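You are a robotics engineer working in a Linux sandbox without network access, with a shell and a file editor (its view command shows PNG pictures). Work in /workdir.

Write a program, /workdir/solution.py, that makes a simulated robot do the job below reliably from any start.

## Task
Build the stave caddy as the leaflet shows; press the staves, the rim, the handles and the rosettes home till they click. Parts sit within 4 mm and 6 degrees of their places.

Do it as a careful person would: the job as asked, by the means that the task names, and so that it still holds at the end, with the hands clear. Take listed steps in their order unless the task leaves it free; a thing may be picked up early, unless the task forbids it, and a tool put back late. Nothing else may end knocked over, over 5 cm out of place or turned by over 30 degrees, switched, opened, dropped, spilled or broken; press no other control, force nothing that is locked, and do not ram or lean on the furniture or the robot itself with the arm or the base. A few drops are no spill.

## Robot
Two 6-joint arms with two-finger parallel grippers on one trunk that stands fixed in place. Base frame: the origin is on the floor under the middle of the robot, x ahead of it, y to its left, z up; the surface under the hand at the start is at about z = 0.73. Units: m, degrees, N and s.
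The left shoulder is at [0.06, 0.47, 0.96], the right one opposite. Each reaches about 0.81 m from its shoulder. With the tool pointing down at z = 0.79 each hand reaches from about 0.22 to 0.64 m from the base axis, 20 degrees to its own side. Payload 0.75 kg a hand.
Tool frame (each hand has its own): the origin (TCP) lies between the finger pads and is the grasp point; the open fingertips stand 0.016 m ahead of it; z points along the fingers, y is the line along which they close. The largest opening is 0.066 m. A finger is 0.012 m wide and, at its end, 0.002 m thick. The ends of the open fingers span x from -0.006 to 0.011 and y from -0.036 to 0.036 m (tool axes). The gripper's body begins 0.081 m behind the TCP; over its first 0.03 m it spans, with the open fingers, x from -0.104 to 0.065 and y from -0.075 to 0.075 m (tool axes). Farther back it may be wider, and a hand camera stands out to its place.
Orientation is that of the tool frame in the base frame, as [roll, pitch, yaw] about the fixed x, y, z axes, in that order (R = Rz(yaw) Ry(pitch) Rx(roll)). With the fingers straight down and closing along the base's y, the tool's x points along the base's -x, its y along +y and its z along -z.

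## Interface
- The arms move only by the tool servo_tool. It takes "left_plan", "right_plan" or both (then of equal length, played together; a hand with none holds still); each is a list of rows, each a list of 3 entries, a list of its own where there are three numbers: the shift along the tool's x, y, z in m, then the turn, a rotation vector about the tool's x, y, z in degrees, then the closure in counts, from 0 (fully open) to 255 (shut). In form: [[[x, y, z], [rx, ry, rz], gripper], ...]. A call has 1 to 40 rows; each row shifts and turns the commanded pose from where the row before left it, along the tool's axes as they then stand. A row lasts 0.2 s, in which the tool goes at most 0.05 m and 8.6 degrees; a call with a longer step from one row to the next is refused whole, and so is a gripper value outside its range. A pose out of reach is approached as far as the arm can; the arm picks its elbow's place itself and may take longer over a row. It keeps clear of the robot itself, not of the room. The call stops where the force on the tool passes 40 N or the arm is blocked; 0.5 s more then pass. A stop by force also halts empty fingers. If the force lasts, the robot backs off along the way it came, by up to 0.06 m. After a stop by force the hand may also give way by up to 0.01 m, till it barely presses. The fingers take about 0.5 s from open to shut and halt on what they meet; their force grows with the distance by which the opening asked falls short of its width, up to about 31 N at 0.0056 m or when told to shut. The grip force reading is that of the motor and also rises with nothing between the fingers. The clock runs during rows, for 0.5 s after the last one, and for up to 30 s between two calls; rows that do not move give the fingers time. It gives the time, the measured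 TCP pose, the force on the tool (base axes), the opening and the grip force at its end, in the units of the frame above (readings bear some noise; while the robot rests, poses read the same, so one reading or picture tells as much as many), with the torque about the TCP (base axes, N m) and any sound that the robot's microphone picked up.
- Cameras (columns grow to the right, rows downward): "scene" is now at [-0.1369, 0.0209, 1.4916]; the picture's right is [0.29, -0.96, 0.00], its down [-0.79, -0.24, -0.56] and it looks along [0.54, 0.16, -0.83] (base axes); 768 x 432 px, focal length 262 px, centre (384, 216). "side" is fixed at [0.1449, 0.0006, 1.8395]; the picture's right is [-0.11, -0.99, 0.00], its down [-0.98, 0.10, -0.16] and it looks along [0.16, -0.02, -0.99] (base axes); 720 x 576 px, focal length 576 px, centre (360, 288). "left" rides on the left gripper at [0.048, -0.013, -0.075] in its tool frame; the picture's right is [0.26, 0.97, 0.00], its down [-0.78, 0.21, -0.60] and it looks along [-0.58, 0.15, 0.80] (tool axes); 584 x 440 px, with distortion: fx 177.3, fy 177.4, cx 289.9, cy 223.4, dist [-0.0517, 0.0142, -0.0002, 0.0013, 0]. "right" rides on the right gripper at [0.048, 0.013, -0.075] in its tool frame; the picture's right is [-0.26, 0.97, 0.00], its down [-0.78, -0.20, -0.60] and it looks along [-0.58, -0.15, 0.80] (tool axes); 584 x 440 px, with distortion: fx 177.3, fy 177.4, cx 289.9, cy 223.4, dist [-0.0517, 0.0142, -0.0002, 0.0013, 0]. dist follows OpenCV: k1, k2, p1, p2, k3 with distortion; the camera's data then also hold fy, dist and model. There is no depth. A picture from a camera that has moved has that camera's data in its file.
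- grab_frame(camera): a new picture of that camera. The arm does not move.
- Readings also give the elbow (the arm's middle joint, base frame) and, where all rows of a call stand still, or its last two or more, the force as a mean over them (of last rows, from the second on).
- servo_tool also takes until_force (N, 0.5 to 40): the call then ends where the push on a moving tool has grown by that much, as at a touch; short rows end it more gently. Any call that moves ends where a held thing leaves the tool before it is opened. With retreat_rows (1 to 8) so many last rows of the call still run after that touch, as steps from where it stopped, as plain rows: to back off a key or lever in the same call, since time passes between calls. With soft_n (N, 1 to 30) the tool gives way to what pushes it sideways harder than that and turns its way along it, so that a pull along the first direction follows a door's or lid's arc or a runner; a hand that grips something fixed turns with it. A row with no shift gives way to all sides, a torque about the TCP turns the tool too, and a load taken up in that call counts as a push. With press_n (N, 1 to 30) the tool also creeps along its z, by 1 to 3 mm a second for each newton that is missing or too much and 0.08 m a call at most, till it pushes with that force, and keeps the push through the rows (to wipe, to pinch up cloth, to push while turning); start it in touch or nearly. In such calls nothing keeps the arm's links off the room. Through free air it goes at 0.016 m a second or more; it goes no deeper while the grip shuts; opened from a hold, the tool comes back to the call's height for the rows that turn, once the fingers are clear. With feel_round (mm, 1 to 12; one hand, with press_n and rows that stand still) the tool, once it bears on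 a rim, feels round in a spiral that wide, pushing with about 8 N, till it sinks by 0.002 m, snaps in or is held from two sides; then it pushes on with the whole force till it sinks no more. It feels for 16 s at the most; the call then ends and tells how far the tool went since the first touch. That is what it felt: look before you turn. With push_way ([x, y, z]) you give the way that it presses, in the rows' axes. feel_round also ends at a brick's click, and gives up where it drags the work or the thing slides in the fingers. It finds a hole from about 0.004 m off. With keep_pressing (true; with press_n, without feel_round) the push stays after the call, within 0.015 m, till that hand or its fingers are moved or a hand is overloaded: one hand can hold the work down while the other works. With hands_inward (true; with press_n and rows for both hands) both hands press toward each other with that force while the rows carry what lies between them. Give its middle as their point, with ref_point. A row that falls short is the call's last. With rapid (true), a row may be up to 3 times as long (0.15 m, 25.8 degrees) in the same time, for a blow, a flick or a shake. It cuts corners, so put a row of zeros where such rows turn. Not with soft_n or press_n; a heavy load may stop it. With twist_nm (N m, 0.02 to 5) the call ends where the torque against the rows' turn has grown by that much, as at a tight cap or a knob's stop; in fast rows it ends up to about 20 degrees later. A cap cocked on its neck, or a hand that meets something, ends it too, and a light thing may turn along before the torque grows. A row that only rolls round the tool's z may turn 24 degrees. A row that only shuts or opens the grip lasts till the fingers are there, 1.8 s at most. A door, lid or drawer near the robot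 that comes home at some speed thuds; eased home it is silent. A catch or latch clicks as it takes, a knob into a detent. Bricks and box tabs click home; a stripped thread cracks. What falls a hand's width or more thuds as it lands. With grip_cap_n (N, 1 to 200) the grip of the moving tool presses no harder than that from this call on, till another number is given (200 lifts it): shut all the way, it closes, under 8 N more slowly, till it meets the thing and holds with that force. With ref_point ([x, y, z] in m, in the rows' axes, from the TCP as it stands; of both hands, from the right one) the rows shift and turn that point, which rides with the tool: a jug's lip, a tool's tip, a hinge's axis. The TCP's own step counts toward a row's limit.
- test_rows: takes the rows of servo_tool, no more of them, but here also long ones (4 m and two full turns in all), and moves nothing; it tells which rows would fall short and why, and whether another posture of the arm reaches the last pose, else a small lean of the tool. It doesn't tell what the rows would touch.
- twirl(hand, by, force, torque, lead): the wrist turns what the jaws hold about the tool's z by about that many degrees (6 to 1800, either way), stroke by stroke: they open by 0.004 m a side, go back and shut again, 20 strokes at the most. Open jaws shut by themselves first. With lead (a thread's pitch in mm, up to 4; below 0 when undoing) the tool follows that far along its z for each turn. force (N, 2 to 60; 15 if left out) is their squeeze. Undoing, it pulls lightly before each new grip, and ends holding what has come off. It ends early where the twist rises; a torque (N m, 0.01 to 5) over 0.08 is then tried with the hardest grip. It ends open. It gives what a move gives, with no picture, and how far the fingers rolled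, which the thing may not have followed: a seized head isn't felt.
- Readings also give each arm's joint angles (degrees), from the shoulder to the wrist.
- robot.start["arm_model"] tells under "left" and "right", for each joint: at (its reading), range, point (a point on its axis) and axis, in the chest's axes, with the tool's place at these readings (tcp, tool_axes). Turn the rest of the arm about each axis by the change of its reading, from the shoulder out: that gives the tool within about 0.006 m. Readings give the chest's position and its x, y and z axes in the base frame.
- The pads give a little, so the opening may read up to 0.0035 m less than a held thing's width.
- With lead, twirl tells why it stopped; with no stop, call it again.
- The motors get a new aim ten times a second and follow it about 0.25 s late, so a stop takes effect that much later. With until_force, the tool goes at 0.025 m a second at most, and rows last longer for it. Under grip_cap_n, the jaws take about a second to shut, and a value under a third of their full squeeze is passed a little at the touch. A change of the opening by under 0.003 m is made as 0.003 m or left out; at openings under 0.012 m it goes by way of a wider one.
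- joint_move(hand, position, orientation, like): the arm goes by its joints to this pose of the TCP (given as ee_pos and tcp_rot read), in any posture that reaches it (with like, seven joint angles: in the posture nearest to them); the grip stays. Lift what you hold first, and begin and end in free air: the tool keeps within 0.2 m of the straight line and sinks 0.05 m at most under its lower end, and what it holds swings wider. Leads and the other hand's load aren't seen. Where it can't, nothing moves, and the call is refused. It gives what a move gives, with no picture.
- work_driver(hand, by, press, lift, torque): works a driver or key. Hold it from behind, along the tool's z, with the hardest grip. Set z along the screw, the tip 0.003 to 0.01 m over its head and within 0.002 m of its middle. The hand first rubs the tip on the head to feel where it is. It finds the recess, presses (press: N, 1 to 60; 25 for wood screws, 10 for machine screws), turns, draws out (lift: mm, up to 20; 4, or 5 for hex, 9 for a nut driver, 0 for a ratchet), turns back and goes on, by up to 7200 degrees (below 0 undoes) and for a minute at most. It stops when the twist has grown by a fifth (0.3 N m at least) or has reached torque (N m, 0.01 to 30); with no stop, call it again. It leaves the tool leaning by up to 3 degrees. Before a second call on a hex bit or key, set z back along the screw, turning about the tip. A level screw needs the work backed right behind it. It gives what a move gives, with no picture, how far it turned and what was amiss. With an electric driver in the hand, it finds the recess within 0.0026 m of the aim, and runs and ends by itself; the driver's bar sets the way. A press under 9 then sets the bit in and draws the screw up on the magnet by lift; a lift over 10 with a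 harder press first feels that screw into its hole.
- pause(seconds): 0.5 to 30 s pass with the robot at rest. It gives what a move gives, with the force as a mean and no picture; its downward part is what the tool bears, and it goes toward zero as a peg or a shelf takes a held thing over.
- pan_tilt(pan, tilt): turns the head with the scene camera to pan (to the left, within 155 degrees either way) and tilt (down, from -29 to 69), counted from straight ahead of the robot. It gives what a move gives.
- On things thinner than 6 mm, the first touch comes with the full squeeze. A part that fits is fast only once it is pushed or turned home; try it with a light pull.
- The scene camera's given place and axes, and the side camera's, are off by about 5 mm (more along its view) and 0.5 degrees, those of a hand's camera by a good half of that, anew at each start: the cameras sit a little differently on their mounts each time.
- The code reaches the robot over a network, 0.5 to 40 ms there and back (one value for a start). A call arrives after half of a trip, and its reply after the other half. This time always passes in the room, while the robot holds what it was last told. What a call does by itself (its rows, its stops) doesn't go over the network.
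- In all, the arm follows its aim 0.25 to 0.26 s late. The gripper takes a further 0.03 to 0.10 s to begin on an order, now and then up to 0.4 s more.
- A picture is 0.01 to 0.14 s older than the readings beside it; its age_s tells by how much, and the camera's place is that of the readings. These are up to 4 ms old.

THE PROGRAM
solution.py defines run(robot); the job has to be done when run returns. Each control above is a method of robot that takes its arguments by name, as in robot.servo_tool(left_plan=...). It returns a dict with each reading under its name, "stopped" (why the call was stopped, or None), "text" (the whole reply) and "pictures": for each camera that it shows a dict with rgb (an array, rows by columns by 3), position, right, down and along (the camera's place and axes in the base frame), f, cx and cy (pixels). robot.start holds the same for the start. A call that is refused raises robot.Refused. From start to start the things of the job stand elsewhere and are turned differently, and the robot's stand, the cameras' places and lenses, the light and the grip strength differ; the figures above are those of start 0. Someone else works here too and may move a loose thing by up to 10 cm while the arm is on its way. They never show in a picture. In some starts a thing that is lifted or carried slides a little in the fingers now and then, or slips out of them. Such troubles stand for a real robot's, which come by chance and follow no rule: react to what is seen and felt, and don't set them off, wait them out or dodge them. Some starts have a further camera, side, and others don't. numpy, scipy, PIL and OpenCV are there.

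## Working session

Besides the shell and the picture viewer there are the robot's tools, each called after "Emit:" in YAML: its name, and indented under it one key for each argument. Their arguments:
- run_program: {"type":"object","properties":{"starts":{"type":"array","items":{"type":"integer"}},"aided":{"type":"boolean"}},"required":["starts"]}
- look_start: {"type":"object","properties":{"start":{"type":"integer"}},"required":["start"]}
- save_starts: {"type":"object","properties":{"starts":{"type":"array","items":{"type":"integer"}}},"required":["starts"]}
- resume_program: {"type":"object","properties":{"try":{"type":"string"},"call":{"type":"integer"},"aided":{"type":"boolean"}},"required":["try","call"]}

Start 0 reads:
time_s: 0.0
left_ee_pos: [0.2845, 0.0515, 1.0698]
left_tcp_rot: [178.9, -0.6, 179.6]
left_wrist_force: [-0.2, -0.9, 0.0]
left_torque: [0.0, -0.03, -0.01]
left_width: 0.066
left_finger_force: 0.0
left_joint angles: [61.8, 26.5, 0.0, 50.5, 0.0, 104.3, 61.4]
left_elbow: [0.1479, 0.3052, 1.202]
right_ee_pos: [0.4373, -0.369, 1.0027]
right_tcp_rot: [-179.6, -1.1, -179.9]
right_wrist_force: [-0.1, -0.3, 0.3]
right_torque: [-0.02, -0.03, -0.03]
right_width: 0.066
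right_finger_force: 0.0
right_joint angles: [15.0, 7.6, 0.0, 91.5, -0.1, 82.1, 14.9]
right_elbow: [0.1551, -0.4441, 1.25]
chest position: [0.0002, -0.0, 0.9602]
chest axes: [[1.0, 0.0, 0.0], [0.0, 1.0, 0.0], [0.0, 0.0, 1.0]]
head pan, tilt: [16.6, 55.9]
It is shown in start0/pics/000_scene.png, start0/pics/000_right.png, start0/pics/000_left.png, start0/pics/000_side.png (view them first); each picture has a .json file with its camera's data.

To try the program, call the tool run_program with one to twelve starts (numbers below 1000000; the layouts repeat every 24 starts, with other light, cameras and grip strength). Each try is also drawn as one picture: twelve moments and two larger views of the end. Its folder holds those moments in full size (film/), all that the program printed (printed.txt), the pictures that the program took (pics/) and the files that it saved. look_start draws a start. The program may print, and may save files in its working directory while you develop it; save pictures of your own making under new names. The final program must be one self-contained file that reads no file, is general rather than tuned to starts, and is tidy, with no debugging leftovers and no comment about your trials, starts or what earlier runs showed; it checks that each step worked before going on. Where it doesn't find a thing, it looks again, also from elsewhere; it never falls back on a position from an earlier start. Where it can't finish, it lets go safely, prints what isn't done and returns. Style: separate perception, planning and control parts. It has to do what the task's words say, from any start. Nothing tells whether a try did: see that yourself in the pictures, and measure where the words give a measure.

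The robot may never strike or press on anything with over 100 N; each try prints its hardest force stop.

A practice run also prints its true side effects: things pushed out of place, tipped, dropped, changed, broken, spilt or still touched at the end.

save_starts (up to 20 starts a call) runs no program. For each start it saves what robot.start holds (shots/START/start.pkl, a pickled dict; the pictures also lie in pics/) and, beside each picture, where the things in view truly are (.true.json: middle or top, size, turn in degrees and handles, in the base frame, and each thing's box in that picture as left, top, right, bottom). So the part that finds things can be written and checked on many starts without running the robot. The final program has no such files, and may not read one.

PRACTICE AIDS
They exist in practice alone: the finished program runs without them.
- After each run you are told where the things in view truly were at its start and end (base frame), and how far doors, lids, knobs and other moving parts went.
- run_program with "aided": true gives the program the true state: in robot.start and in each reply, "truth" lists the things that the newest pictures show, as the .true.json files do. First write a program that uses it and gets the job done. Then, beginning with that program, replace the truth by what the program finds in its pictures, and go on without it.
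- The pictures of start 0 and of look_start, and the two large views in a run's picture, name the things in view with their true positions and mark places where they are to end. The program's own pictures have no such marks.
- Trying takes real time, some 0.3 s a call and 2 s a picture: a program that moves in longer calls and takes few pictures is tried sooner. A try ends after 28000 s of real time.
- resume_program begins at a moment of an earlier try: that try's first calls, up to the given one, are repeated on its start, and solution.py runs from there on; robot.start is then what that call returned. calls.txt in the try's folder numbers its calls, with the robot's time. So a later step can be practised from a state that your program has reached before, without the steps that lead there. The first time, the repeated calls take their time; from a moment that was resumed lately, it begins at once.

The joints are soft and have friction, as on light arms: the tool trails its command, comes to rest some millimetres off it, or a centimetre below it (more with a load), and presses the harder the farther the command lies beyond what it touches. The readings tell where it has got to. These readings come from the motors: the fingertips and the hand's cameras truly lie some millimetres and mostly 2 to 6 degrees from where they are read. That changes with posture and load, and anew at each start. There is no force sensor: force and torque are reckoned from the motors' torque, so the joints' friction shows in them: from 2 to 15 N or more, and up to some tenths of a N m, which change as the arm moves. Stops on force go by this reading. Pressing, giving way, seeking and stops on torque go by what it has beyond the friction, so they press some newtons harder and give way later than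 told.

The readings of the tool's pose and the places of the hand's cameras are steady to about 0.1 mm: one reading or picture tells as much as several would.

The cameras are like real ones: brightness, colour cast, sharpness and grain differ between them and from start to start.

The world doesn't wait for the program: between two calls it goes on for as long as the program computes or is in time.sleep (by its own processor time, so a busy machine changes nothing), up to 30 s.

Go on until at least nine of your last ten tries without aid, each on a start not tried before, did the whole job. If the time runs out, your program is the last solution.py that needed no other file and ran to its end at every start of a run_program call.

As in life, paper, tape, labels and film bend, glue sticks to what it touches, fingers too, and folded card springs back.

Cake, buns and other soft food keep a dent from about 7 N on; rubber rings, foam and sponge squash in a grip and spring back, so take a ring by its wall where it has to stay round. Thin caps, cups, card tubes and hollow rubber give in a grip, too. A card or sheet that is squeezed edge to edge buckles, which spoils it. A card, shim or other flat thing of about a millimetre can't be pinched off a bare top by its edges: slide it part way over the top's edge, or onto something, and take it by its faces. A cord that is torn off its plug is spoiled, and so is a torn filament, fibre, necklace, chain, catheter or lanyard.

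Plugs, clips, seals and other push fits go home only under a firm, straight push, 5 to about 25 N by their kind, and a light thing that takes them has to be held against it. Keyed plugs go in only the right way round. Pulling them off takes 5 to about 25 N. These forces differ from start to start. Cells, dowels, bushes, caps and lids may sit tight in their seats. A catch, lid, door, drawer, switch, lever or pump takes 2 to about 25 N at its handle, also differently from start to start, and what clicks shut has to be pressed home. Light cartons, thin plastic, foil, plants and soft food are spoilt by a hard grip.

```bash
cd /workdir && ls -laR . | head -50 && cat start0/pics/*.json; nproc; free -g; python3 -c "import numpy, scipy, cv2, PIL; print(numpy.__version__, scipy.__version__, cv2.__version__, PIL.__version__)"; pip list 2>/dev/null
```

```text
.:
total 16
drwxr-xr-x  4 agent agent 4096 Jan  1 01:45 .
drwxr-xr-x 22 root  root  4096 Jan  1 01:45 ..
drwxr-xr-x  2 agent agent 4096 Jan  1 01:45 pics
drwxr-xr-x  3 agent agent 4096 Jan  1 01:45 start0

./pics:
total 8
drwxr-xr-x 2 agent agent 4096 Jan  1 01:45 .
drwxr-xr-x 4 agent agent 4096 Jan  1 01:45 ..

./start0:
total 12
drwxr-xr-x 3 agent agent 4096 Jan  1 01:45 .
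drwxr-xr-x 4 agent agent 4096 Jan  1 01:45 ..
drwxr-xr-x 2 agent agent 4096 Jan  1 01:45 pics

./start0/pics:
total 1716
drwxr-xr-x 2 agent agent   4096 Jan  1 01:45 .
drwxr-xr-x 3 agent agent   4096 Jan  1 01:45 ..
-rw-r--r-- 1 agent agent    276 Jan  1  1970 000_left.json
-rw-r--r-- 1 agent agent 337612 Jan  1  1970 000_left.png
-rw-r--r-- 1 agent agent    279 Jan  1  1970 000_right.json
-rw-r--r-- 1 agent agent 332660 Jan  1  1970 000_right.png
-rw-r--r-- 1 agent agent    199 Jan  1  1970 000_scene.json
-rw-r--r-- 1 agent agent 450888 Jan  1  1970 000_scene.png
-rw-r--r-- 1 agent agent    199 Jan  1  1970 000_side.json
-rw-r--r-- 1 agent agent 598444 Jan  1  1970 000_side.png
{"position": [0.2368, 0.0366, 1.1443], "right": [-0.2483, 0.9684, 0.0222], "down": [0.7839, 0.1875, 0.5919], "along": [0.569, 0.1644, -0.8057], "f": 177.3, "cx": 289.9, "cy": 223.4, "fy": 177.4, "dist": [-0.0517, 0.0142, -0.0002, 0.0013, 0], "model": "radial", "age_s": 0.072}{"position": [0.3904, -0.3555, 1.0775], "right": [0.2548, 0.967, -0.0117], "down": [0.7874, -0.2004, 0.5829], "along": [0.5614, -0.1577, -0.8124], "f": 177.3, "cx": 289.9, "cy": 223.4, "fy": 177.4, "dist": [-0.0517, 0.0142, -0.0002, 0.0013, 0], "model": "radial", "age_s": 0.089}{"position": [-0.1369, 0.0209, 1.4916], "right": [0.2858, -0.9583, 0.0], "down": [-0.7933, -0.2366, -0.5609], "along": [0.5375, 0.1603, -0.8279], "f": 262.1, "cx": 384.0, "cy": 216.0, "age_s": 0.098}{"position": [0.1449, 0.0006, 1.8395], "right": [-0.1061, -0.9944, 0.0], "down": [-0.9817, 0.1048, -0.1588], "along": [0.1579, -0.0169, -0.9873], "f": 575.6, "cx": 360.0, "cy": 288.0, "age_s": 0.102}2
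               total        used        free      shared  buff/cache   available
Mem:               3           0           3           0           0           3
Swap:              0           0           0
2.3.5 1.16.1 4.12.0 12.3.0
```

View /workdir/start0/pics/000_scene.png

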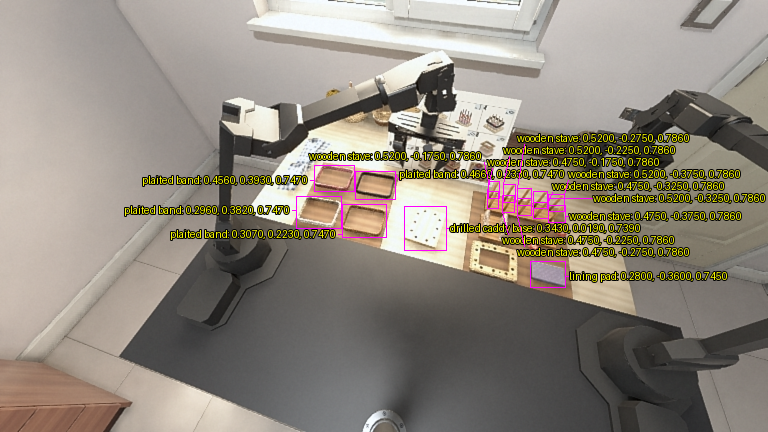

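View /workdir/start0/pics/000_right.png

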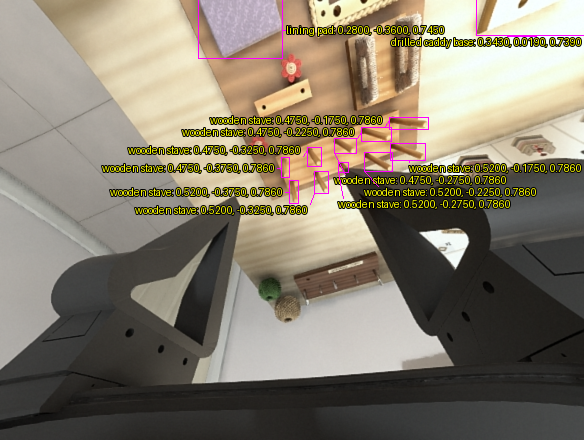

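View /workdir/start0/pics/000_left.png

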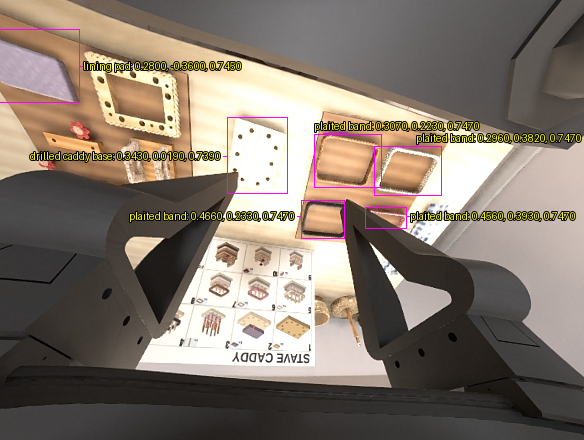

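View /workdir/start0/pics/000_side.png

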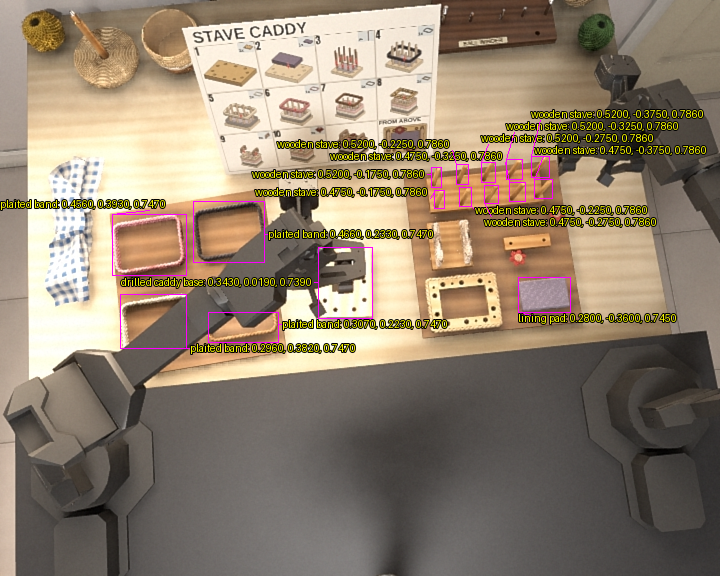

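Emit:
save_starts:
  starts: [0,1,2,3,4,5,6,7,8,9,10,11]

```text
shots/0: start.pkl, pics/000_scene.true.json, pics/000_right.true.json, pics/000_left.true.json, pics/000_side.true.json
shots/1: start.pkl, pics/000_scene.true.json, pics/000_right.true.json, pics/000_left.true.json, pics/000_side.true.json
shots/2: start.pkl, pics/000_scene.true.json, pics/000_right.true.json, pics/000_left.true.json, pics/000_side.true.json
shots/3: start.pkl, pics/000_scene.true.json, pics/000_right.true.json, pics/000_left.true.json, pics/000_side.true.json
shots/4: start.pkl, pics/000_scene.true.json, pics/000_right.true.json, pics/000_left.true.json, pics/000_side.true.json
shots/5: start.pkl, pics/000_scene.true.json, pics/000_right.true.json, pics/000_left.true.json, pics/000_side.true.json
shots/6: start.pkl, pics/000_scene.true.json, pics/000_right.true.json, pics/000_left.true.json, pics/000_side.true.json
shots/7: start.pkl, pics/000_scene.true.json, pics/000_right.true.json, pics/000_left.true.json, pics/000_side.true.json
shots/8: start.pkl, pics/000_scene.true.json, pics/000_right.true.json, pics/000_left.true.json, pics/000_side.true.json
shots/9: start.pkl, pics/000_scene.true.json, pics/000_right.true.json, pics/000_left.true.json, pics/000_side.true.json
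shots/10: start.pkl, pics/000_scene.true.json, pics/000_right.true.json, pics/000_left.true.json, pics/000_side.true.json
shots/11: start.pkl, pics/000_scene.true.json, pics/000_right.true.json, pics/000_left.true.json, pics/000_side.true.json
```

```bash
cd /workdir && ls -R shots/0 && cat shots/0/pics/000_side.true.json && python3 -c "
import pickle
d=pickle.load(open('shots/0/start.pkl','rb'))
for k,v in d.items():
    if k=='pictures':
        for c,p in v.items(): print(c,{a:(b if a!='rgb' else b.shape) for a,b in p.items()})
    else: print(k,':',v)
"
```

```text
shots/0:
pics
start.pkl

shots/0/pics:
000_left.json
000_left.png
000_left.true.json
000_right.json
000_right.png
000_right.true.json
000_scene.json
000_scene.png
000_scene.true.json
000_side.json
000_side.png
000_side.true.json
{"time_s": 0.0, "things": [{"name": "drilled caddy base", "centre": [0.343, 0.019, 0.739], "size": [0.136, 0.104, 0.018], "yaw": -5.0, "tilt": 0, "foot_top_z": [0.73, 0.748], "box": [318, 247, 372, 318]}, {"name": "lining pad", "centre": [0.28, -0.36, 0.745], "size": [0.092, 0.058, 0.014], "yaw": -90.0, "tilt": 0, "foot_top_z": [0.738, 0.752], "box": [518, 277, 570, 312]}, {"name": "plaited band", "centre": [0.466, 0.233, 0.747], "size": [0.135, 0.103, 0.018], "yaw": -86.0, "tilt": 0, "foot_top_z": [0.738, 0.756], "box": [193, 201, 264, 262]}, {"name": "plaited band", "centre": [0.296, 0.382, 0.747], "size": [0.135, 0.103, 0.018], "yaw": -86.0, "tilt": 0, "foot_top_z": [0.738, 0.756], "box": [120, 294, 186, 348]}, {"name": "plaited band", "centre": [0.456, 0.393, 0.747], "size": [0.135, 0.103, 0.018], "yaw": -86.0, "tilt": 0, "foot_top_z": [0.738, 0.756], "box": [112, 214, 186, 275]}, {"name": "plaited band", "centre": [0.307, 0.223, 0.747], "size": [0.135, 0.103, 0.018], "yaw":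 -86.0, "tilt": 0, "foot_top_z": [0.738, 0.756], "box": [208, 312, 278, 342]}, {"name": "wooden stave", "centre": [0.475, -0.175, 0.786], "size": [0.009, 0.009, 0.096], "yaw": -90.0, "tilt": 0, "foot_top_z": [0.738, 0.834], "box": [434, 190, 444, 208]}, {"name": "wooden stave", "centre": [0.475, -0.225, 0.786], "size": [0.009, 0.009, 0.096], "yaw": -90.0, "tilt": 0, "foot_top_z": [0.738, 0.834], "box": [459, 187, 471, 206]}, {"name": "wooden stave", "centre": [0.475, -0.275, 0.786], "size": [0.009, 0.009, 0.096], "yaw": -90.0, "tilt": 0, "foot_top_z": [0.738, 0.834], "box": [484, 185, 498, 203]}, {"name": "wooden stave", "centre": [0.475, -0.325, 0.786], "size": [0.009, 0.009, 0.096], "yaw": -90.0, "tilt": 0, "foot_top_z": [0.738, 0.834], "box": [509, 182, 525, 201]}, {"name": "wooden stave", "centre": [0.475, -0.375, 0.786], "size": [0.009, 0.009, 0.096], "yaw": -90.0, "tilt": 0, "foot_top_z": [0.738, 0.834], "box": [534, 179, 552, 198]}, {"name": "wooden stave", "centre": [0.52, -0.175, 0.786], "size": [0.009, 0.009, 0.096], "yaw": -90.0, "tilt": 0, "foot_top_z": [0.738, 0.834], "box": [431, 167, 441, 187]}, {"name": "wooden stave", "centre": [0.52, -0.225, 0.786], "size": [0.009, 0.009, 0.096], "yaw": -90.0, "tilt": 0, "foot_top_z": [0.738, 0.834], "box": [456, 164, 468, 184]}, {"name": "wooden stave", "centre": [0.52, -0.275, 0.786], "size": [0.009, 0.009, 0.096], "yaw": -90.0, "tilt": 0, "foot_top_z": [0.738, 0.834], "box": [481, 162, 495, 182]}, {"name": "wooden stave", "centre": [0.52, -0.325, 0.786], "size": [0.009, 0.009, 0.096], "yaw": -90.0, "tilt": 0, "foot_top_z": [0.738, 0.834], "box": [506, 159, 522, 179]}, {"name": "wooden stave", "centre": [0.52, -0.375, 0.786], "size": [0.009, 0.009, 0.096], "yaw": -90.0, "tilt": 0, "foot_top_z": [0.738, 0.834], "box":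 [531, 156, 549, 177]}]}stopped : None
text : time_s: 0.0
left_ee_pos: [0.2845, 0.0515, 1.0698]
left_tcp_rot: [178.9, -0.6, 179.6]
left_wrist_force: [-0.2, -0.9, 0.0]
left_torque: [0.0, -0.03, -0.01]
left_width: 0.066
left_finger_force: 0.0
left_joint angles: [61.8, 26.5, 0.0, 50.5, 0.0, 104.3, 61.4]
left_elbow: [0.1479, 0.3052, 1.202]
right_ee_pos: [0.4373, -0.369, 1.0027]
right_tcp_rot: [-179.6, -1.1, -179.9]
right_wrist_force: [-0.1, -0.3, 0.3]
right_torque: [-0.02, -0.03, -0.03]
right_width: 0.066
right_finger_force: 0.0
right_joint angles: [15.0, 7.6, 0.0, 91.5, -0.1, 82.1, 14.9]
right_elbow: [0.1551, -0.4441, 1.25]
chest position: [0.0002, -0.0, 0.9602]
chest axes: [[1.0, 0.0, 0.0], [0.0, 1.0, 0.0], [0.0, 0.0, 1.0]]
head pan, tilt: [16.6, 55.9]
time_s : 0.0
left_ee_pos : [0.2845, 0.0515, 1.0698]
left_tcp_rot : [178.9, -0.6, 179.6]
left_wrist_force : [-0.2, -0.9, 0.0]
left_torque : [0.0, -0.03, -0.01]
left_width : 0.066
left_finger_force : 0.0
left_joint angles : [61.8, 26.5, 0.0, 50.5, 0.0, 104.3, 61.4]
left_elbow : [0.1479, 0.3052, 1.202]
right_ee_pos : [0.4373, -0.369, 1.0027]
right_tcp_rot : [-179.6, -1.1, -179.9]
right_wrist_force : [-0.1, -0.3, 0.3]
right_torque : [-0.02, -0.03, -0.03]
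right_width : 0.066
right_finger_force : 0.0
right_joint angles : [15.0, 7.6, 0.0, 91.5, -0.1, 82.1, 14.9]
right_elbow : [0.1551, -0.4441, 1.25]
chest position : [0.0002, -0.0, 0.9602]
chest axes : [[1.0, 0.0, 0.0], [0.0, 1.0, 0.0], [0.0, 0.0, 1.0]]
head pan, tilt : [16.6, 55.9]
scene {'position': array([-0.1369,  0.0209,  1.4916]), 'right': array([ 0.2858, -0.9583,  0.    ]), 'down': array([-0.7933, -0.2366, -0.5609]), 'along': array([ 0.5375,  0.1603, -0.8279]), 'f': 262.1, 'cx': 384.0, 'cy': 216.0, 'age_s': 0.098, 'rgb': (432, 768, 3)}
right {'position': array([ 0.3904, -0.3555,  1.0775]), 'right': array([ 0.2548,  0.967 , -0.0117]), 'down': array([ 0.7874, -0.2004,  0.5829]), 'along': array([ 0.5614, -0.1577, -0.8124]), 'f': 177.3, 'cx': 289.9, 'cy': 223.4, 'fy': 177.4, 'dist': array([-0.0517,  0.0142, -0.0002,  0.0013,  0.    ]), 'model': 'radial', 'age_s': 0.089, 'rgb': (440, 584, 3)}
left {'position': array([0.2368, 0.0366, 1.1443]), 'right': array([-0.2483,  0.9684,  0.0222]), 'down': array([0.7839, 0.1875, 0.5919]), 'along': array([ 0.569 ,  0.1644, -0.8057]), 'f': 177.3, 'cx': 289.9, 'cy': 223.4, 'fy': 177.4, 'dist': array([-0.0517,  0.0142, -0.0002,  0.0013,  0.    ]), 'model': 'radial', 'age_s': 0.072, 'rgb': (440, 584, 3)}
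side {'position': array([1.4490e-01, 6.0000e-04, 1.8395e+00]), 'right': array([-0.1061, -0.9944,  0.    ]), 'down': array([-0.9817,  0.1048, -0.1588]), 'along': array([ 0.1579, -0.0169, -0.9873]), 'f': 575.6, 'cx': 360.0, 'cy': 288.0, 'age_s': 0.102, 'rgb': (576, 720, 3)}
arm_model : {'left': {'at': [61.82, 26.49, 0.0, 50.49, 0.03, 104.34, 61.42], 'range': [[-175.0, 175.0], [-104.0, 70.0], [0.0, 0.0], [2.0, 178.0], [-175.0, 175.0], [-105.0, 126.0], [-175.0, 175.0]], 'point': [[0.06, 0.47, -0.048], [0.06, 0.47, 0.0], [0.06, 0.47, 0.0], [0.1484, 0.3051, 0.242], [0.2404, 0.1333, 0.287], [0.2864, 0.0474, 0.3096], [0.2852, 0.0495, 0.2048]], 'axis': [[0.0, 0.0, -1.0], [0.8815, 0.4722, 0.0], [0.0, 0.0, 0.0], [0.8815, 0.4722, 0.0], [-0.4601, 0.8588, -0.2254], [0.8815, 0.4721, -0.0005], [0.0113, -0.02, 0.9997]], 'slides': [False, False, False, False, False, False, False], 'tcp': [0.2842, 0.0514, 0.1099], 'tool_axes': [[-0.9999, 0.0063, 0.0107], [0.0065, 0.9998, 0.0199], [-0.0105, 0.02, -0.9997]]}, 'right': {'at': [15.04, 7.57, 0.0, 91.51, -0.09, 82.11, 14.87], 'range': [[-175.0, 175.0], [-104.0, 70.0], [0.0, 0.0], [2.0, 178.0], [-175.0, 175.0], [-105.0, 126.0], [-175.0, 175.0]], 'point': [[0.06, -0.47, -0.0481], [0.06, -0.47, 0.0], [0.06, -0.47, 0.0], [0.1552, -0.4444, 0.2895], [0.3459, -0.3932, 0.258], [0.4413, -0.3676, 0.2422], [0.4392, -0.3683, 0.1375]], 'axis': [[0.0, 0.0, 1.0], [-0.2595, 0.9658, 0.0], [0.0, 0.0, 0.0], [-0.2595, 0.9658, 0.0], [0.9537, 0.2562, -0.1578], [-0.2597, 0.9657, -0.0016], [-0.0197, -0.0069, -0.9998]], 'slides': [False, False, False, False, False, False, False], 'tcp': [0.4374, -0.369, 0.0425], 'tool_axes': [[-0.9998, -0.0024, 0.0189], [-0.0025, 1.0, -0.0069], [-0.0189, -0.0069, -0.9998]]}}
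```

View /workdir/shots/0/pics/000_side.png

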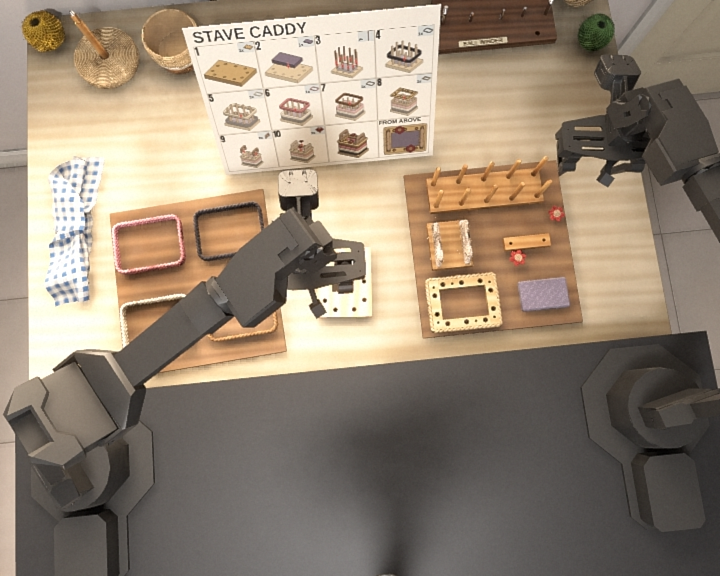

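```bash
cd /workdir && mkdir -p v && python3 -c "
import pickle, numpy as np, cv2
ims=[]
for s in range(12):
    d=pickle.load(open(f'shots/{s}/start.pkl','rb'))
    print(s, list(d['pictures']), d['left_ee_pos'], d['right_ee_pos'], d['head pan, tilt'], d['chest position'])
    if 'side' in d['pictures']:
        ims.append(d['pictures']['side']['rgb'][:400])
rows=[np.hstack(ims[i:i+2]) for i in range(0,6,2)]
cv2.imwrite('v/a.png',np.vstack(rows)[...,::-1])
rows=[np.hstack(ims[i:i+2]) for i in range(6,12,2)]
cv2.imwrite('v/b.png',np.vstack(rows)[...,::-1])
"
python3 - <<'E'
import json,glob
for s in range(12):
    names={}
    for f in glob.glob(f'/workdir/shots/{s}/pics/*.true.json'):
        for t in json.load(open(f))['things']:
            names[(t['name'],tuple(t['centre']))]=t
    print('---',s)
    for k,t in sorted(names.items()):
        if 'stave' in k[0] and k[0]=='wooden stave': continue
        print({a:b for a,b in t.items() if a!='box'})
E
```

```text
0 ['scene', 'right', 'left', 'side'] [0.2845, 0.0515, 1.0698] [0.4373, -0.369, 1.0027] [16.6, 55.9] [0.0002, -0.0, 0.9602]
1 ['scene', 'right', 'left', 'side'] [0.343, 0.0823, 0.9816] [0.3596, -0.2127, 1.024] [9.2, 63.3] [0.0001, 0.0, 0.9599]
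2 ['scene', 'right', 'left', 'side'] [0.3508, 0.0417, 1.0124] [0.4342, -0.3411, 0.9795] [-8.2, 50.2] [0.0001, 0.0001, 0.9599]
3 ['scene', 'right', 'left', 'side'] [0.3312, 0.1248, 1.0094] [0.3463, -0.2344, 1.0307] [2.4, 50.3] [0.0001, 0.0001, 0.9601]
4 ['scene', 'right', 'left', 'side'] [0.3318, 0.1224, 1.0375] [0.3449, -0.235, 1.0078] [-9.6, 51.5] [0.0001, 0.0, 0.9601]
5 ['scene', 'right', 'left', 'side'] [0.3468, 0.0629, 0.9856] [0.2698, -0.7645, 0.9921] [-5.0, 44.1] [0.0, 0.0, 0.96]
6 ['scene', 'right', 'left', 'side'] [0.2841, 0.0551, 1.0657] [0.4383, -0.3732, 0.9716] [13.7, 54.2] [-0.0001, -0.0001, 0.9601]
7 ['scene', 'right', 'left', 'side'] [0.2854, 0.0484, 1.0419] [0.3862, -0.2923, 1.0473] [-11.3, 45.4] [0.0, -0.0001, 0.9601]
8 ['scene', 'right', 'left', 'side'] [0.3187, 0.1542, 1.0368] [0.3663, -0.1999, 0.9844] [17.4, 61.1] [-0.0, -0.0001, 0.9597]
9 ['scene', 'right', 'left', 'side'] [0.3382, 0.1018, 1.0097] [0.349, -0.2295, 1.0685] [-12.3, 40.2] [0.0, -0.0, 0.9599]
10 ['scene', 'right', 'left', 'side'] [0.342, 0.0875, 0.9832] [0.3531, -0.2229, 1.0049] [14.5, 52.0] [0.0, 0.0, 0.9599]
11 ['scene', 'right', 'left', 'side'] [0.3494, 0.0418, 0.9774] [0.3335, -0.2524, 1.0362] [-5.0, 47.6] [-0.0, 0.0, 0.96]
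--- 0
{'name': 'drilled caddy base', 'centre': [0.343, 0.019, 0.739], 'size': [0.136, 0.104, 0.018], 'yaw': -5.0, 'tilt': 0, 'foot_top_z': [0.73, 0.748]}
{'name': 'lining pad', 'centre': [0.28, -0.36, 0.745], 'size': [0.092, 0.058, 0.014], 'yaw': -90.0, 'tilt': 0, 'foot_top_z': [0.738, 0.752]}
{'name': 'plaited band', 'centre': [0.296, 0.382, 0.747], 'size': [0.135, 0.103, 0.018], 'yaw': -86.0, 'tilt': 0, 'foot_top_z': [0.738, 0.756]}
{'name': 'plaited band', 'centre': [0.307, 0.223, 0.747], 'size': [0.135, 0.103, 0.018], 'yaw': -86.0, 'tilt': 0, 'foot_top_z': [0.738, 0.756]}
{'name': 'plaited band', 'centre': [0.456, 0.393, 0.747], 'size': [0.135, 0.103, 0.018], 'yaw': -86.0, 'tilt': 0, 'foot_top_z': [0.738, 0.756]}
{'name': 'plaited band', 'centre': [0.466, 0.233, 0.747], 'size': [0.135, 0.103, 0.018], 'yaw': -86.0, 'tilt': 0, 'foot_top_z': [0.738, 0.756]}
--- 1
{'name': 'drilled caddy base', 'centre': [0.292, 0.07, 0.739], 'size': [0.136, 0.104, 0.018], 'yaw': -88.0, 'tilt': 0, 'foot_top_z': [0.73, 0.748]}
{'name': 'lining pad', 'centre': [0.211, -0.334, 0.745], 'size': [0.092, 0.058, 0.014], 'yaw': -157.0, 'tilt': 0, 'foot_top_z': [0.738, 0.752]}
{'name': 'plaited band', 'centre': [0.24, 0.413, 0.747], 'size': [0.135, 0.103, 0.018], 'yaw': 176.0, 'tilt': 0, 'foot_top_z': [0.738, 0.756]}
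{'name': 'plaited band', 'centre': [0.28, 0.247, 0.747], 'size': [0.135, 0.103, 0.018], 'yaw': -116.0, 'tilt': 0, 'foot_top_z': [0.738, 0.756]}
{'name': 'plaited band', 'centre': [0.42, 0.445, 0.747], 'size': [0.135, 0.103, 0.018], 'yaw': -90.0, 'tilt': 0, 'foot_top_z': [0.738, 0.756]}
{'name': 'plaited band', 'centre': [0.438, 0.236, 0.747], 'size': [0.135, 0.103, 0.018], 'yaw': 107.0, 'tilt': 0, 'foot_top_z': [0.738, 0.756]}
--- 2
{'name': 'drilled caddy base', 'centre': [0.368, 0.042, 0.739], 'size': [0.136, 0.104, 0.018], 'yaw': -63.0, 'tilt': 0, 'foot_top_z': [0.73, 0.748]}
{'name': 'lining pad', 'centre': [0.304, -0.406, 0.745], 'size': [0.092, 0.058, 0.014], 'yaw': -87.0, 'tilt': 0, 'foot_top_z': [0.738, 0.752]}
{'name': 'plaited band', 'centre': [0.289, 0.231, 0.747], 'size': [0.135, 0.103, 0.018], 'yaw': -91.0, 'tilt': 0, 'foot_top_z': [0.738, 0.756]}
{'name': 'plaited band', 'centre': [0.291, 0.391, 0.747], 'size': [0.135, 0.103, 0.018], 'yaw': -91.0, 'tilt': 0, 'foot_top_z': [0.738, 0.756]}
{'name': 'plaited band', 'centre': [0.449, 0.229, 0.747], 'size': [0.135, 0.103, 0.018], 'yaw': -91.0, 'tilt': 0, 'foot_top_z': [0.738, 0.756]}
{'name': 'plaited band', 'centre': [0.451, 0.389, 0.747], 'size': [0.135, 0.103, 0.018], 'yaw': -91.0, 'tilt': 0, 'foot_top_z': [0.738, 0.756]}
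--- 3
{'name': 'drilled caddy base', 'centre': [0.406, 0.079, 0.739], 'size': [0.136, 0.104, 0.018], 'yaw': 166.0, 'tilt': 0, 'foot_top_z': [0.73, 0.748]}
{'name': 'lining pad', 'centre': [0.273, -0.351, 0.745], 'size': [0.092, 0.058, 0.014], 'yaw': -129.0, 'tilt': 0, 'foot_top_z': [0.738, 0.752]}
{'name': 'plaited band', 'centre': [0.291, 0.429, 0.747], 'size': [0.135, 0.103, 0.018], 'yaw': -84.0, 'tilt': 0, 'foot_top_z': [0.738, 0.756]}
{'name': 'plaited band', 'centre': [0.307, 0.27, 0.747], 'size': [0.135, 0.103, 0.018], 'yaw': -84.0, 'tilt': 0, 'foot_top_z': [0.738, 0.756]}
{'name': 'plaited band', 'centre': [0.449, 0.247, 0.747], 'size': [0.135, 0.103, 0.018], 'yaw': -78.0, 'tilt': 0, 'foot_top_z': [0.738, 0.756]}
{'name': 'plaited band', 'centre': [0.524, 0.453, 0.747], 'size': [0.135, 0.103, 0.018], 'yaw': -90.0, 'tilt': 0, 'foot_top_z': [0.738, 0.756]}
--- 4
{'name': 'drilled caddy base', 'centre': [0.461, 0.054, 0.739], 'size': [0.136, 0.104, 0.018], 'yaw': -151.0, 'tilt': 0, 'foot_top_z': [0.73, 0.748]}
{'name': 'lining pad', 'centre': [0.393, -0.372, 0.745], 'size': [0.092, 0.058, 0.014], 'yaw': 45.0, 'tilt': 0, 'foot_top_z': [0.738, 0.752]}
{'name': 'plaited band', 'centre': [0.376, 0.266, 0.747], 'size': [0.135, 0.103, 0.018], 'yaw': 41.0, 'tilt': 0, 'foot_top_z': [0.738, 0.756]}
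{'name': 'plaited band', 'centre': [0.413, 0.43, 0.747], 'size': [0.135, 0.103, 0.018], 'yaw': 171.0, 'tilt': 0, 'foot_top_z': [0.738, 0.756]}
{'name': 'plaited band', 'centre': [0.57, 0.445, 0.747], 'size': [0.135, 0.103, 0.018], 'yaw': -90.0, 'tilt': 0, 'foot_top_z': [0.738, 0.756]}
{'name': 'plaited band', 'centre': [0.577, 0.27, 0.747], 'size': [0.135, 0.103, 0.018], 'yaw': 144.0, 'tilt': 0, 'foot_top_z': [0.738, 0.756]}
--- 5
{'name': 'drilled caddy base', 'centre': [0.561, -0.003, 0.739], 'size': [0.136, 0.104, 0.018], 'yaw': -110.0, 'tilt': 0, 'foot_top_z': [0.73, 0.748]}
{'name': 'lining pad', 'centre': [0.371, -0.382, 0.745], 'size': [0.092, 0.058, 0.014], 'yaw': -24.0, 'tilt': 0, 'foot_top_z': [0.738, 0.752]}
{'name': 'plaited band', 'centre': [0.376, 0.197, 0.747], 'size': [0.135, 0.103, 0.018], 'yaw': -136.0, 'tilt': 0, 'foot_top_z': [0.738, 0.756]}
{'name': 'plaited band', 'centre': [0.395, 0.389, 0.747], 'size': [0.135, 0.103, 0.018], 'yaw': -89.0, 'tilt': 0, 'foot_top_z': [0.738, 0.756]}
{'name': 'plaited band', 'centre': [0.546, 0.363, 0.747], 'size': [0.135, 0.103, 0.018], 'yaw': -111.0, 'tilt': 0, 'foot_top_z': [0.738, 0.756]}
{'name': 'plaited band', 'centre': [0.579, 0.173, 0.747], 'size': [0.135, 0.103, 0.018], 'yaw': 85.0, 'tilt': 0, 'foot_top_z': [0.738, 0.756]}
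--- 6
{'name': 'drilled caddy base', 'centre': [0.468, 0.02, 0.739], 'size': [0.136, 0.104, 0.018], 'yaw': -149.0, 'tilt': 0, 'foot_top_z': [0.73, 0.748]}
{'name': 'lining pad', 'centre': [0.33, -0.36, 0.745], 'size': [0.092, 0.058, 0.014], 'yaw': -90.0, 'tilt': 0, 'foot_top_z': [0.738, 0.752]}
{'name': 'plaited band', 'centre': [0.33, 0.407, 0.747], 'size': [0.135, 0.103, 0.018], 'yaw': 7.0, 'tilt': 0, 'foot_top_z': [0.738, 0.756]}
{'name': 'plaited band', 'centre': [0.366, 0.228, 0.747], 'size': [0.135, 0.103, 0.018], 'yaw': -176.0, 'tilt': 0, 'foot_top_z': [0.738, 0.756]}
{'name': 'plaited band', 'centre': [0.536, 0.387, 0.747], 'size': [0.135, 0.103, 0.018], 'yaw': -94.0, 'tilt': 0, 'foot_top_z': [0.738, 0.756]}
{'name': 'plaited band', 'centre': [0.539, 0.218, 0.747], 'size': [0.135, 0.103, 0.018], 'yaw': -88.0, 'tilt': 0, 'foot_top_z': [0.738, 0.756]}
--- 7
{'name': 'drilled caddy base', 'centre': [0.408, -0.051, 0.739], 'size': [0.136, 0.104, 0.018], 'yaw': 32.0, 'tilt': 0, 'foot_top_z': [0.73, 0.748]}
{'name': 'lining pad', 'centre': [0.335, -0.446, 0.745], 'size': [0.092, 0.058, 0.014], 'yaw': -83.0, 'tilt': 0, 'foot_top_z': [0.738, 0.752]}
{'name': 'plaited band', 'centre': [0.364, 0.166, 0.747], 'size': [0.135, 0.103, 0.018], 'yaw': -168.0, 'tilt': 0, 'foot_top_z': [0.738, 0.756]}
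{'name': 'plaited band', 'centre': [0.367, 0.328, 0.747], 'size': [0.135, 0.103, 0.018], 'yaw': -76.0, 'tilt': 0, 'foot_top_z': [0.738, 0.756]}
{'name': 'plaited band', 'centre': [0.509, 0.211, 0.747], 'size': [0.135, 0.103, 0.018], 'yaw': -87.0, 'tilt': 0, 'foot_top_z': [0.738, 0.756]}
{'name': 'plaited band', 'centre': [0.533, 0.394, 0.747], 'size': [0.135, 0.103, 0.018], 'yaw': -3.0, 'tilt': 0, 'foot_top_z': [0.738, 0.756]}
--- 8
{'name': 'drilled caddy base', 'centre': [0.434, 0.072, 0.739], 'size': [0.136, 0.104, 0.018], 'yaw': -26.0, 'tilt': 0, 'foot_top_z': [0.73, 0.748]}
{'name': 'lining pad', 'centre': [0.269, -0.34, 0.745], 'size': [0.092, 0.058, 0.014], 'yaw': -3.0, 'tilt': 0, 'foot_top_z': [0.738, 0.752]}
{'name': 'plaited band', 'centre': [0.288, 0.254, 0.747], 'size': [0.135, 0.103, 0.018], 'yaw': -154.0, 'tilt': 0, 'foot_top_z': [0.738, 0.756]}
{'name': 'plaited band', 'centre': [0.315, 0.457, 0.747], 'size': [0.135, 0.103, 0.018], 'yaw': -90.0, 'tilt': 0, 'foot_top_z': [0.738, 0.756]}
{'name': 'plaited band', 'centre': [0.475, 0.274, 0.747], 'size': [0.135, 0.103, 0.018], 'yaw': -59.0, 'tilt': 0, 'foot_top_z': [0.738, 0.756]}
{'name': 'plaited band', 'centre': [0.475, 0.456, 0.747], 'size': [0.135, 0.103, 0.018], 'yaw': -90.0, 'tilt': 0, 'foot_top_z': [0.738, 0.756]}
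--- 9
{'name': 'drilled caddy base', 'centre': [0.533, -0.029, 0.739], 'size': [0.136, 0.104, 0.018], 'yaw': 114.0, 'tilt': 0, 'foot_top_z': [0.73, 0.748]}
{'name': 'lining pad', 'centre': [0.444, -0.457, 0.745], 'size': [0.092, 0.058, 0.014], 'yaw': -168.0, 'tilt': 0, 'foot_top_z': [0.738, 0.752]}
{'name': 'plaited band', 'centre': [0.451, 0.201, 0.747], 'size': [0.135, 0.103, 0.018], 'yaw': 87.0, 'tilt': 0, 'foot_top_z': [0.738, 0.756]}
{'name': 'plaited band', 'centre': [0.46, 0.34, 0.747], 'size': [0.135, 0.103, 0.018], 'yaw': 3.0, 'tilt': 0, 'foot_top_z': [0.738, 0.756]}
{'name': 'plaited band', 'centre': [0.595, 0.216, 0.747], 'size': [0.135, 0.103, 0.018], 'yaw': -89.0, 'tilt': 0, 'foot_top_z': [0.738, 0.756]}
{'name': 'plaited band', 'centre': [0.613, 0.394, 0.747], 'size': [0.135, 0.103, 0.018], 'yaw': -177.0, 'tilt': 0, 'foot_top_z': [0.738, 0.756]}
--- 10
{'name': 'drilled caddy base', 'centre': [0.48, 0.039, 0.739], 'size': [0.136, 0.104, 0.018], 'yaw': 35.0, 'tilt': 0, 'foot_top_z': [0.73, 0.748]}
{'name': 'lining pad', 'centre': [0.324, -0.313, 0.745], 'size': [0.092, 0.058, 0.014], 'yaw': -87.0, 'tilt': 0, 'foot_top_z': [0.738, 0.752]}
{'name': 'plaited band', 'centre': [0.358, 0.428, 0.747], 'size': [0.135, 0.103, 0.018], 'yaw': -88.0, 'tilt': 0, 'foot_top_z': [0.738, 0.756]}
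{'name': 'plaited band', 'centre': [0.364, 0.268, 0.747], 'size': [0.135, 0.103, 0.018], 'yaw': -88.0, 'tilt': 0, 'foot_top_z': [0.738, 0.756]}
{'name': 'plaited band', 'centre': [0.517, 0.435, 0.747], 'size': [0.135, 0.103, 0.018], 'yaw': -88.0, 'tilt': 0, 'foot_top_z': [0.738, 0.756]}
{'name': 'plaited band', 'centre': [0.524, 0.275, 0.747], 'size': [0.135, 0.103, 0.018], 'yaw': -88.0, 'tilt': 0, 'foot_top_z': [0.738, 0.756]}
--- 11
{'name': 'drilled caddy base', 'centre': [0.36, -0.018, 0.739], 'size': [0.136, 0.104, 0.018], 'yaw': -160.0, 'tilt': 0, 'foot_top_z': [0.73, 0.748]}
{'name': 'lining pad', 'centre': [0.211, -0.399, 0.745], 'size': [0.092, 0.058, 0.014], 'yaw': -164.0, 'tilt': 0, 'foot_top_z': [0.738, 0.752]}
{'name': 'plaited band', 'centre': [0.227, 0.376, 0.747], 'size': [0.135, 0.103, 0.018], 'yaw': -169.0, 'tilt': 0, 'foot_top_z': [0.738, 0.756]}
{'name': 'plaited band', 'centre': [0.273, 0.213, 0.747], 'size': [0.135, 0.103, 0.018], 'yaw': -76.0, 'tilt': 0, 'foot_top_z': [0.738, 0.756]}
{'name': 'plaited band', 'centre': [0.422, 0.179, 0.747], 'size': [0.135, 0.103, 0.018], 'yaw': -4.0, 'tilt': 0, 'foot_top_z': [0.738, 0.756]}
{'name': 'plaited band', 'centre': [0.498, 0.382, 0.747], 'size': [0.135, 0.103, 0.018], 'yaw': 5.0, 'tilt': 0, 'foot_top_z': [0.738, 0.756]}
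```

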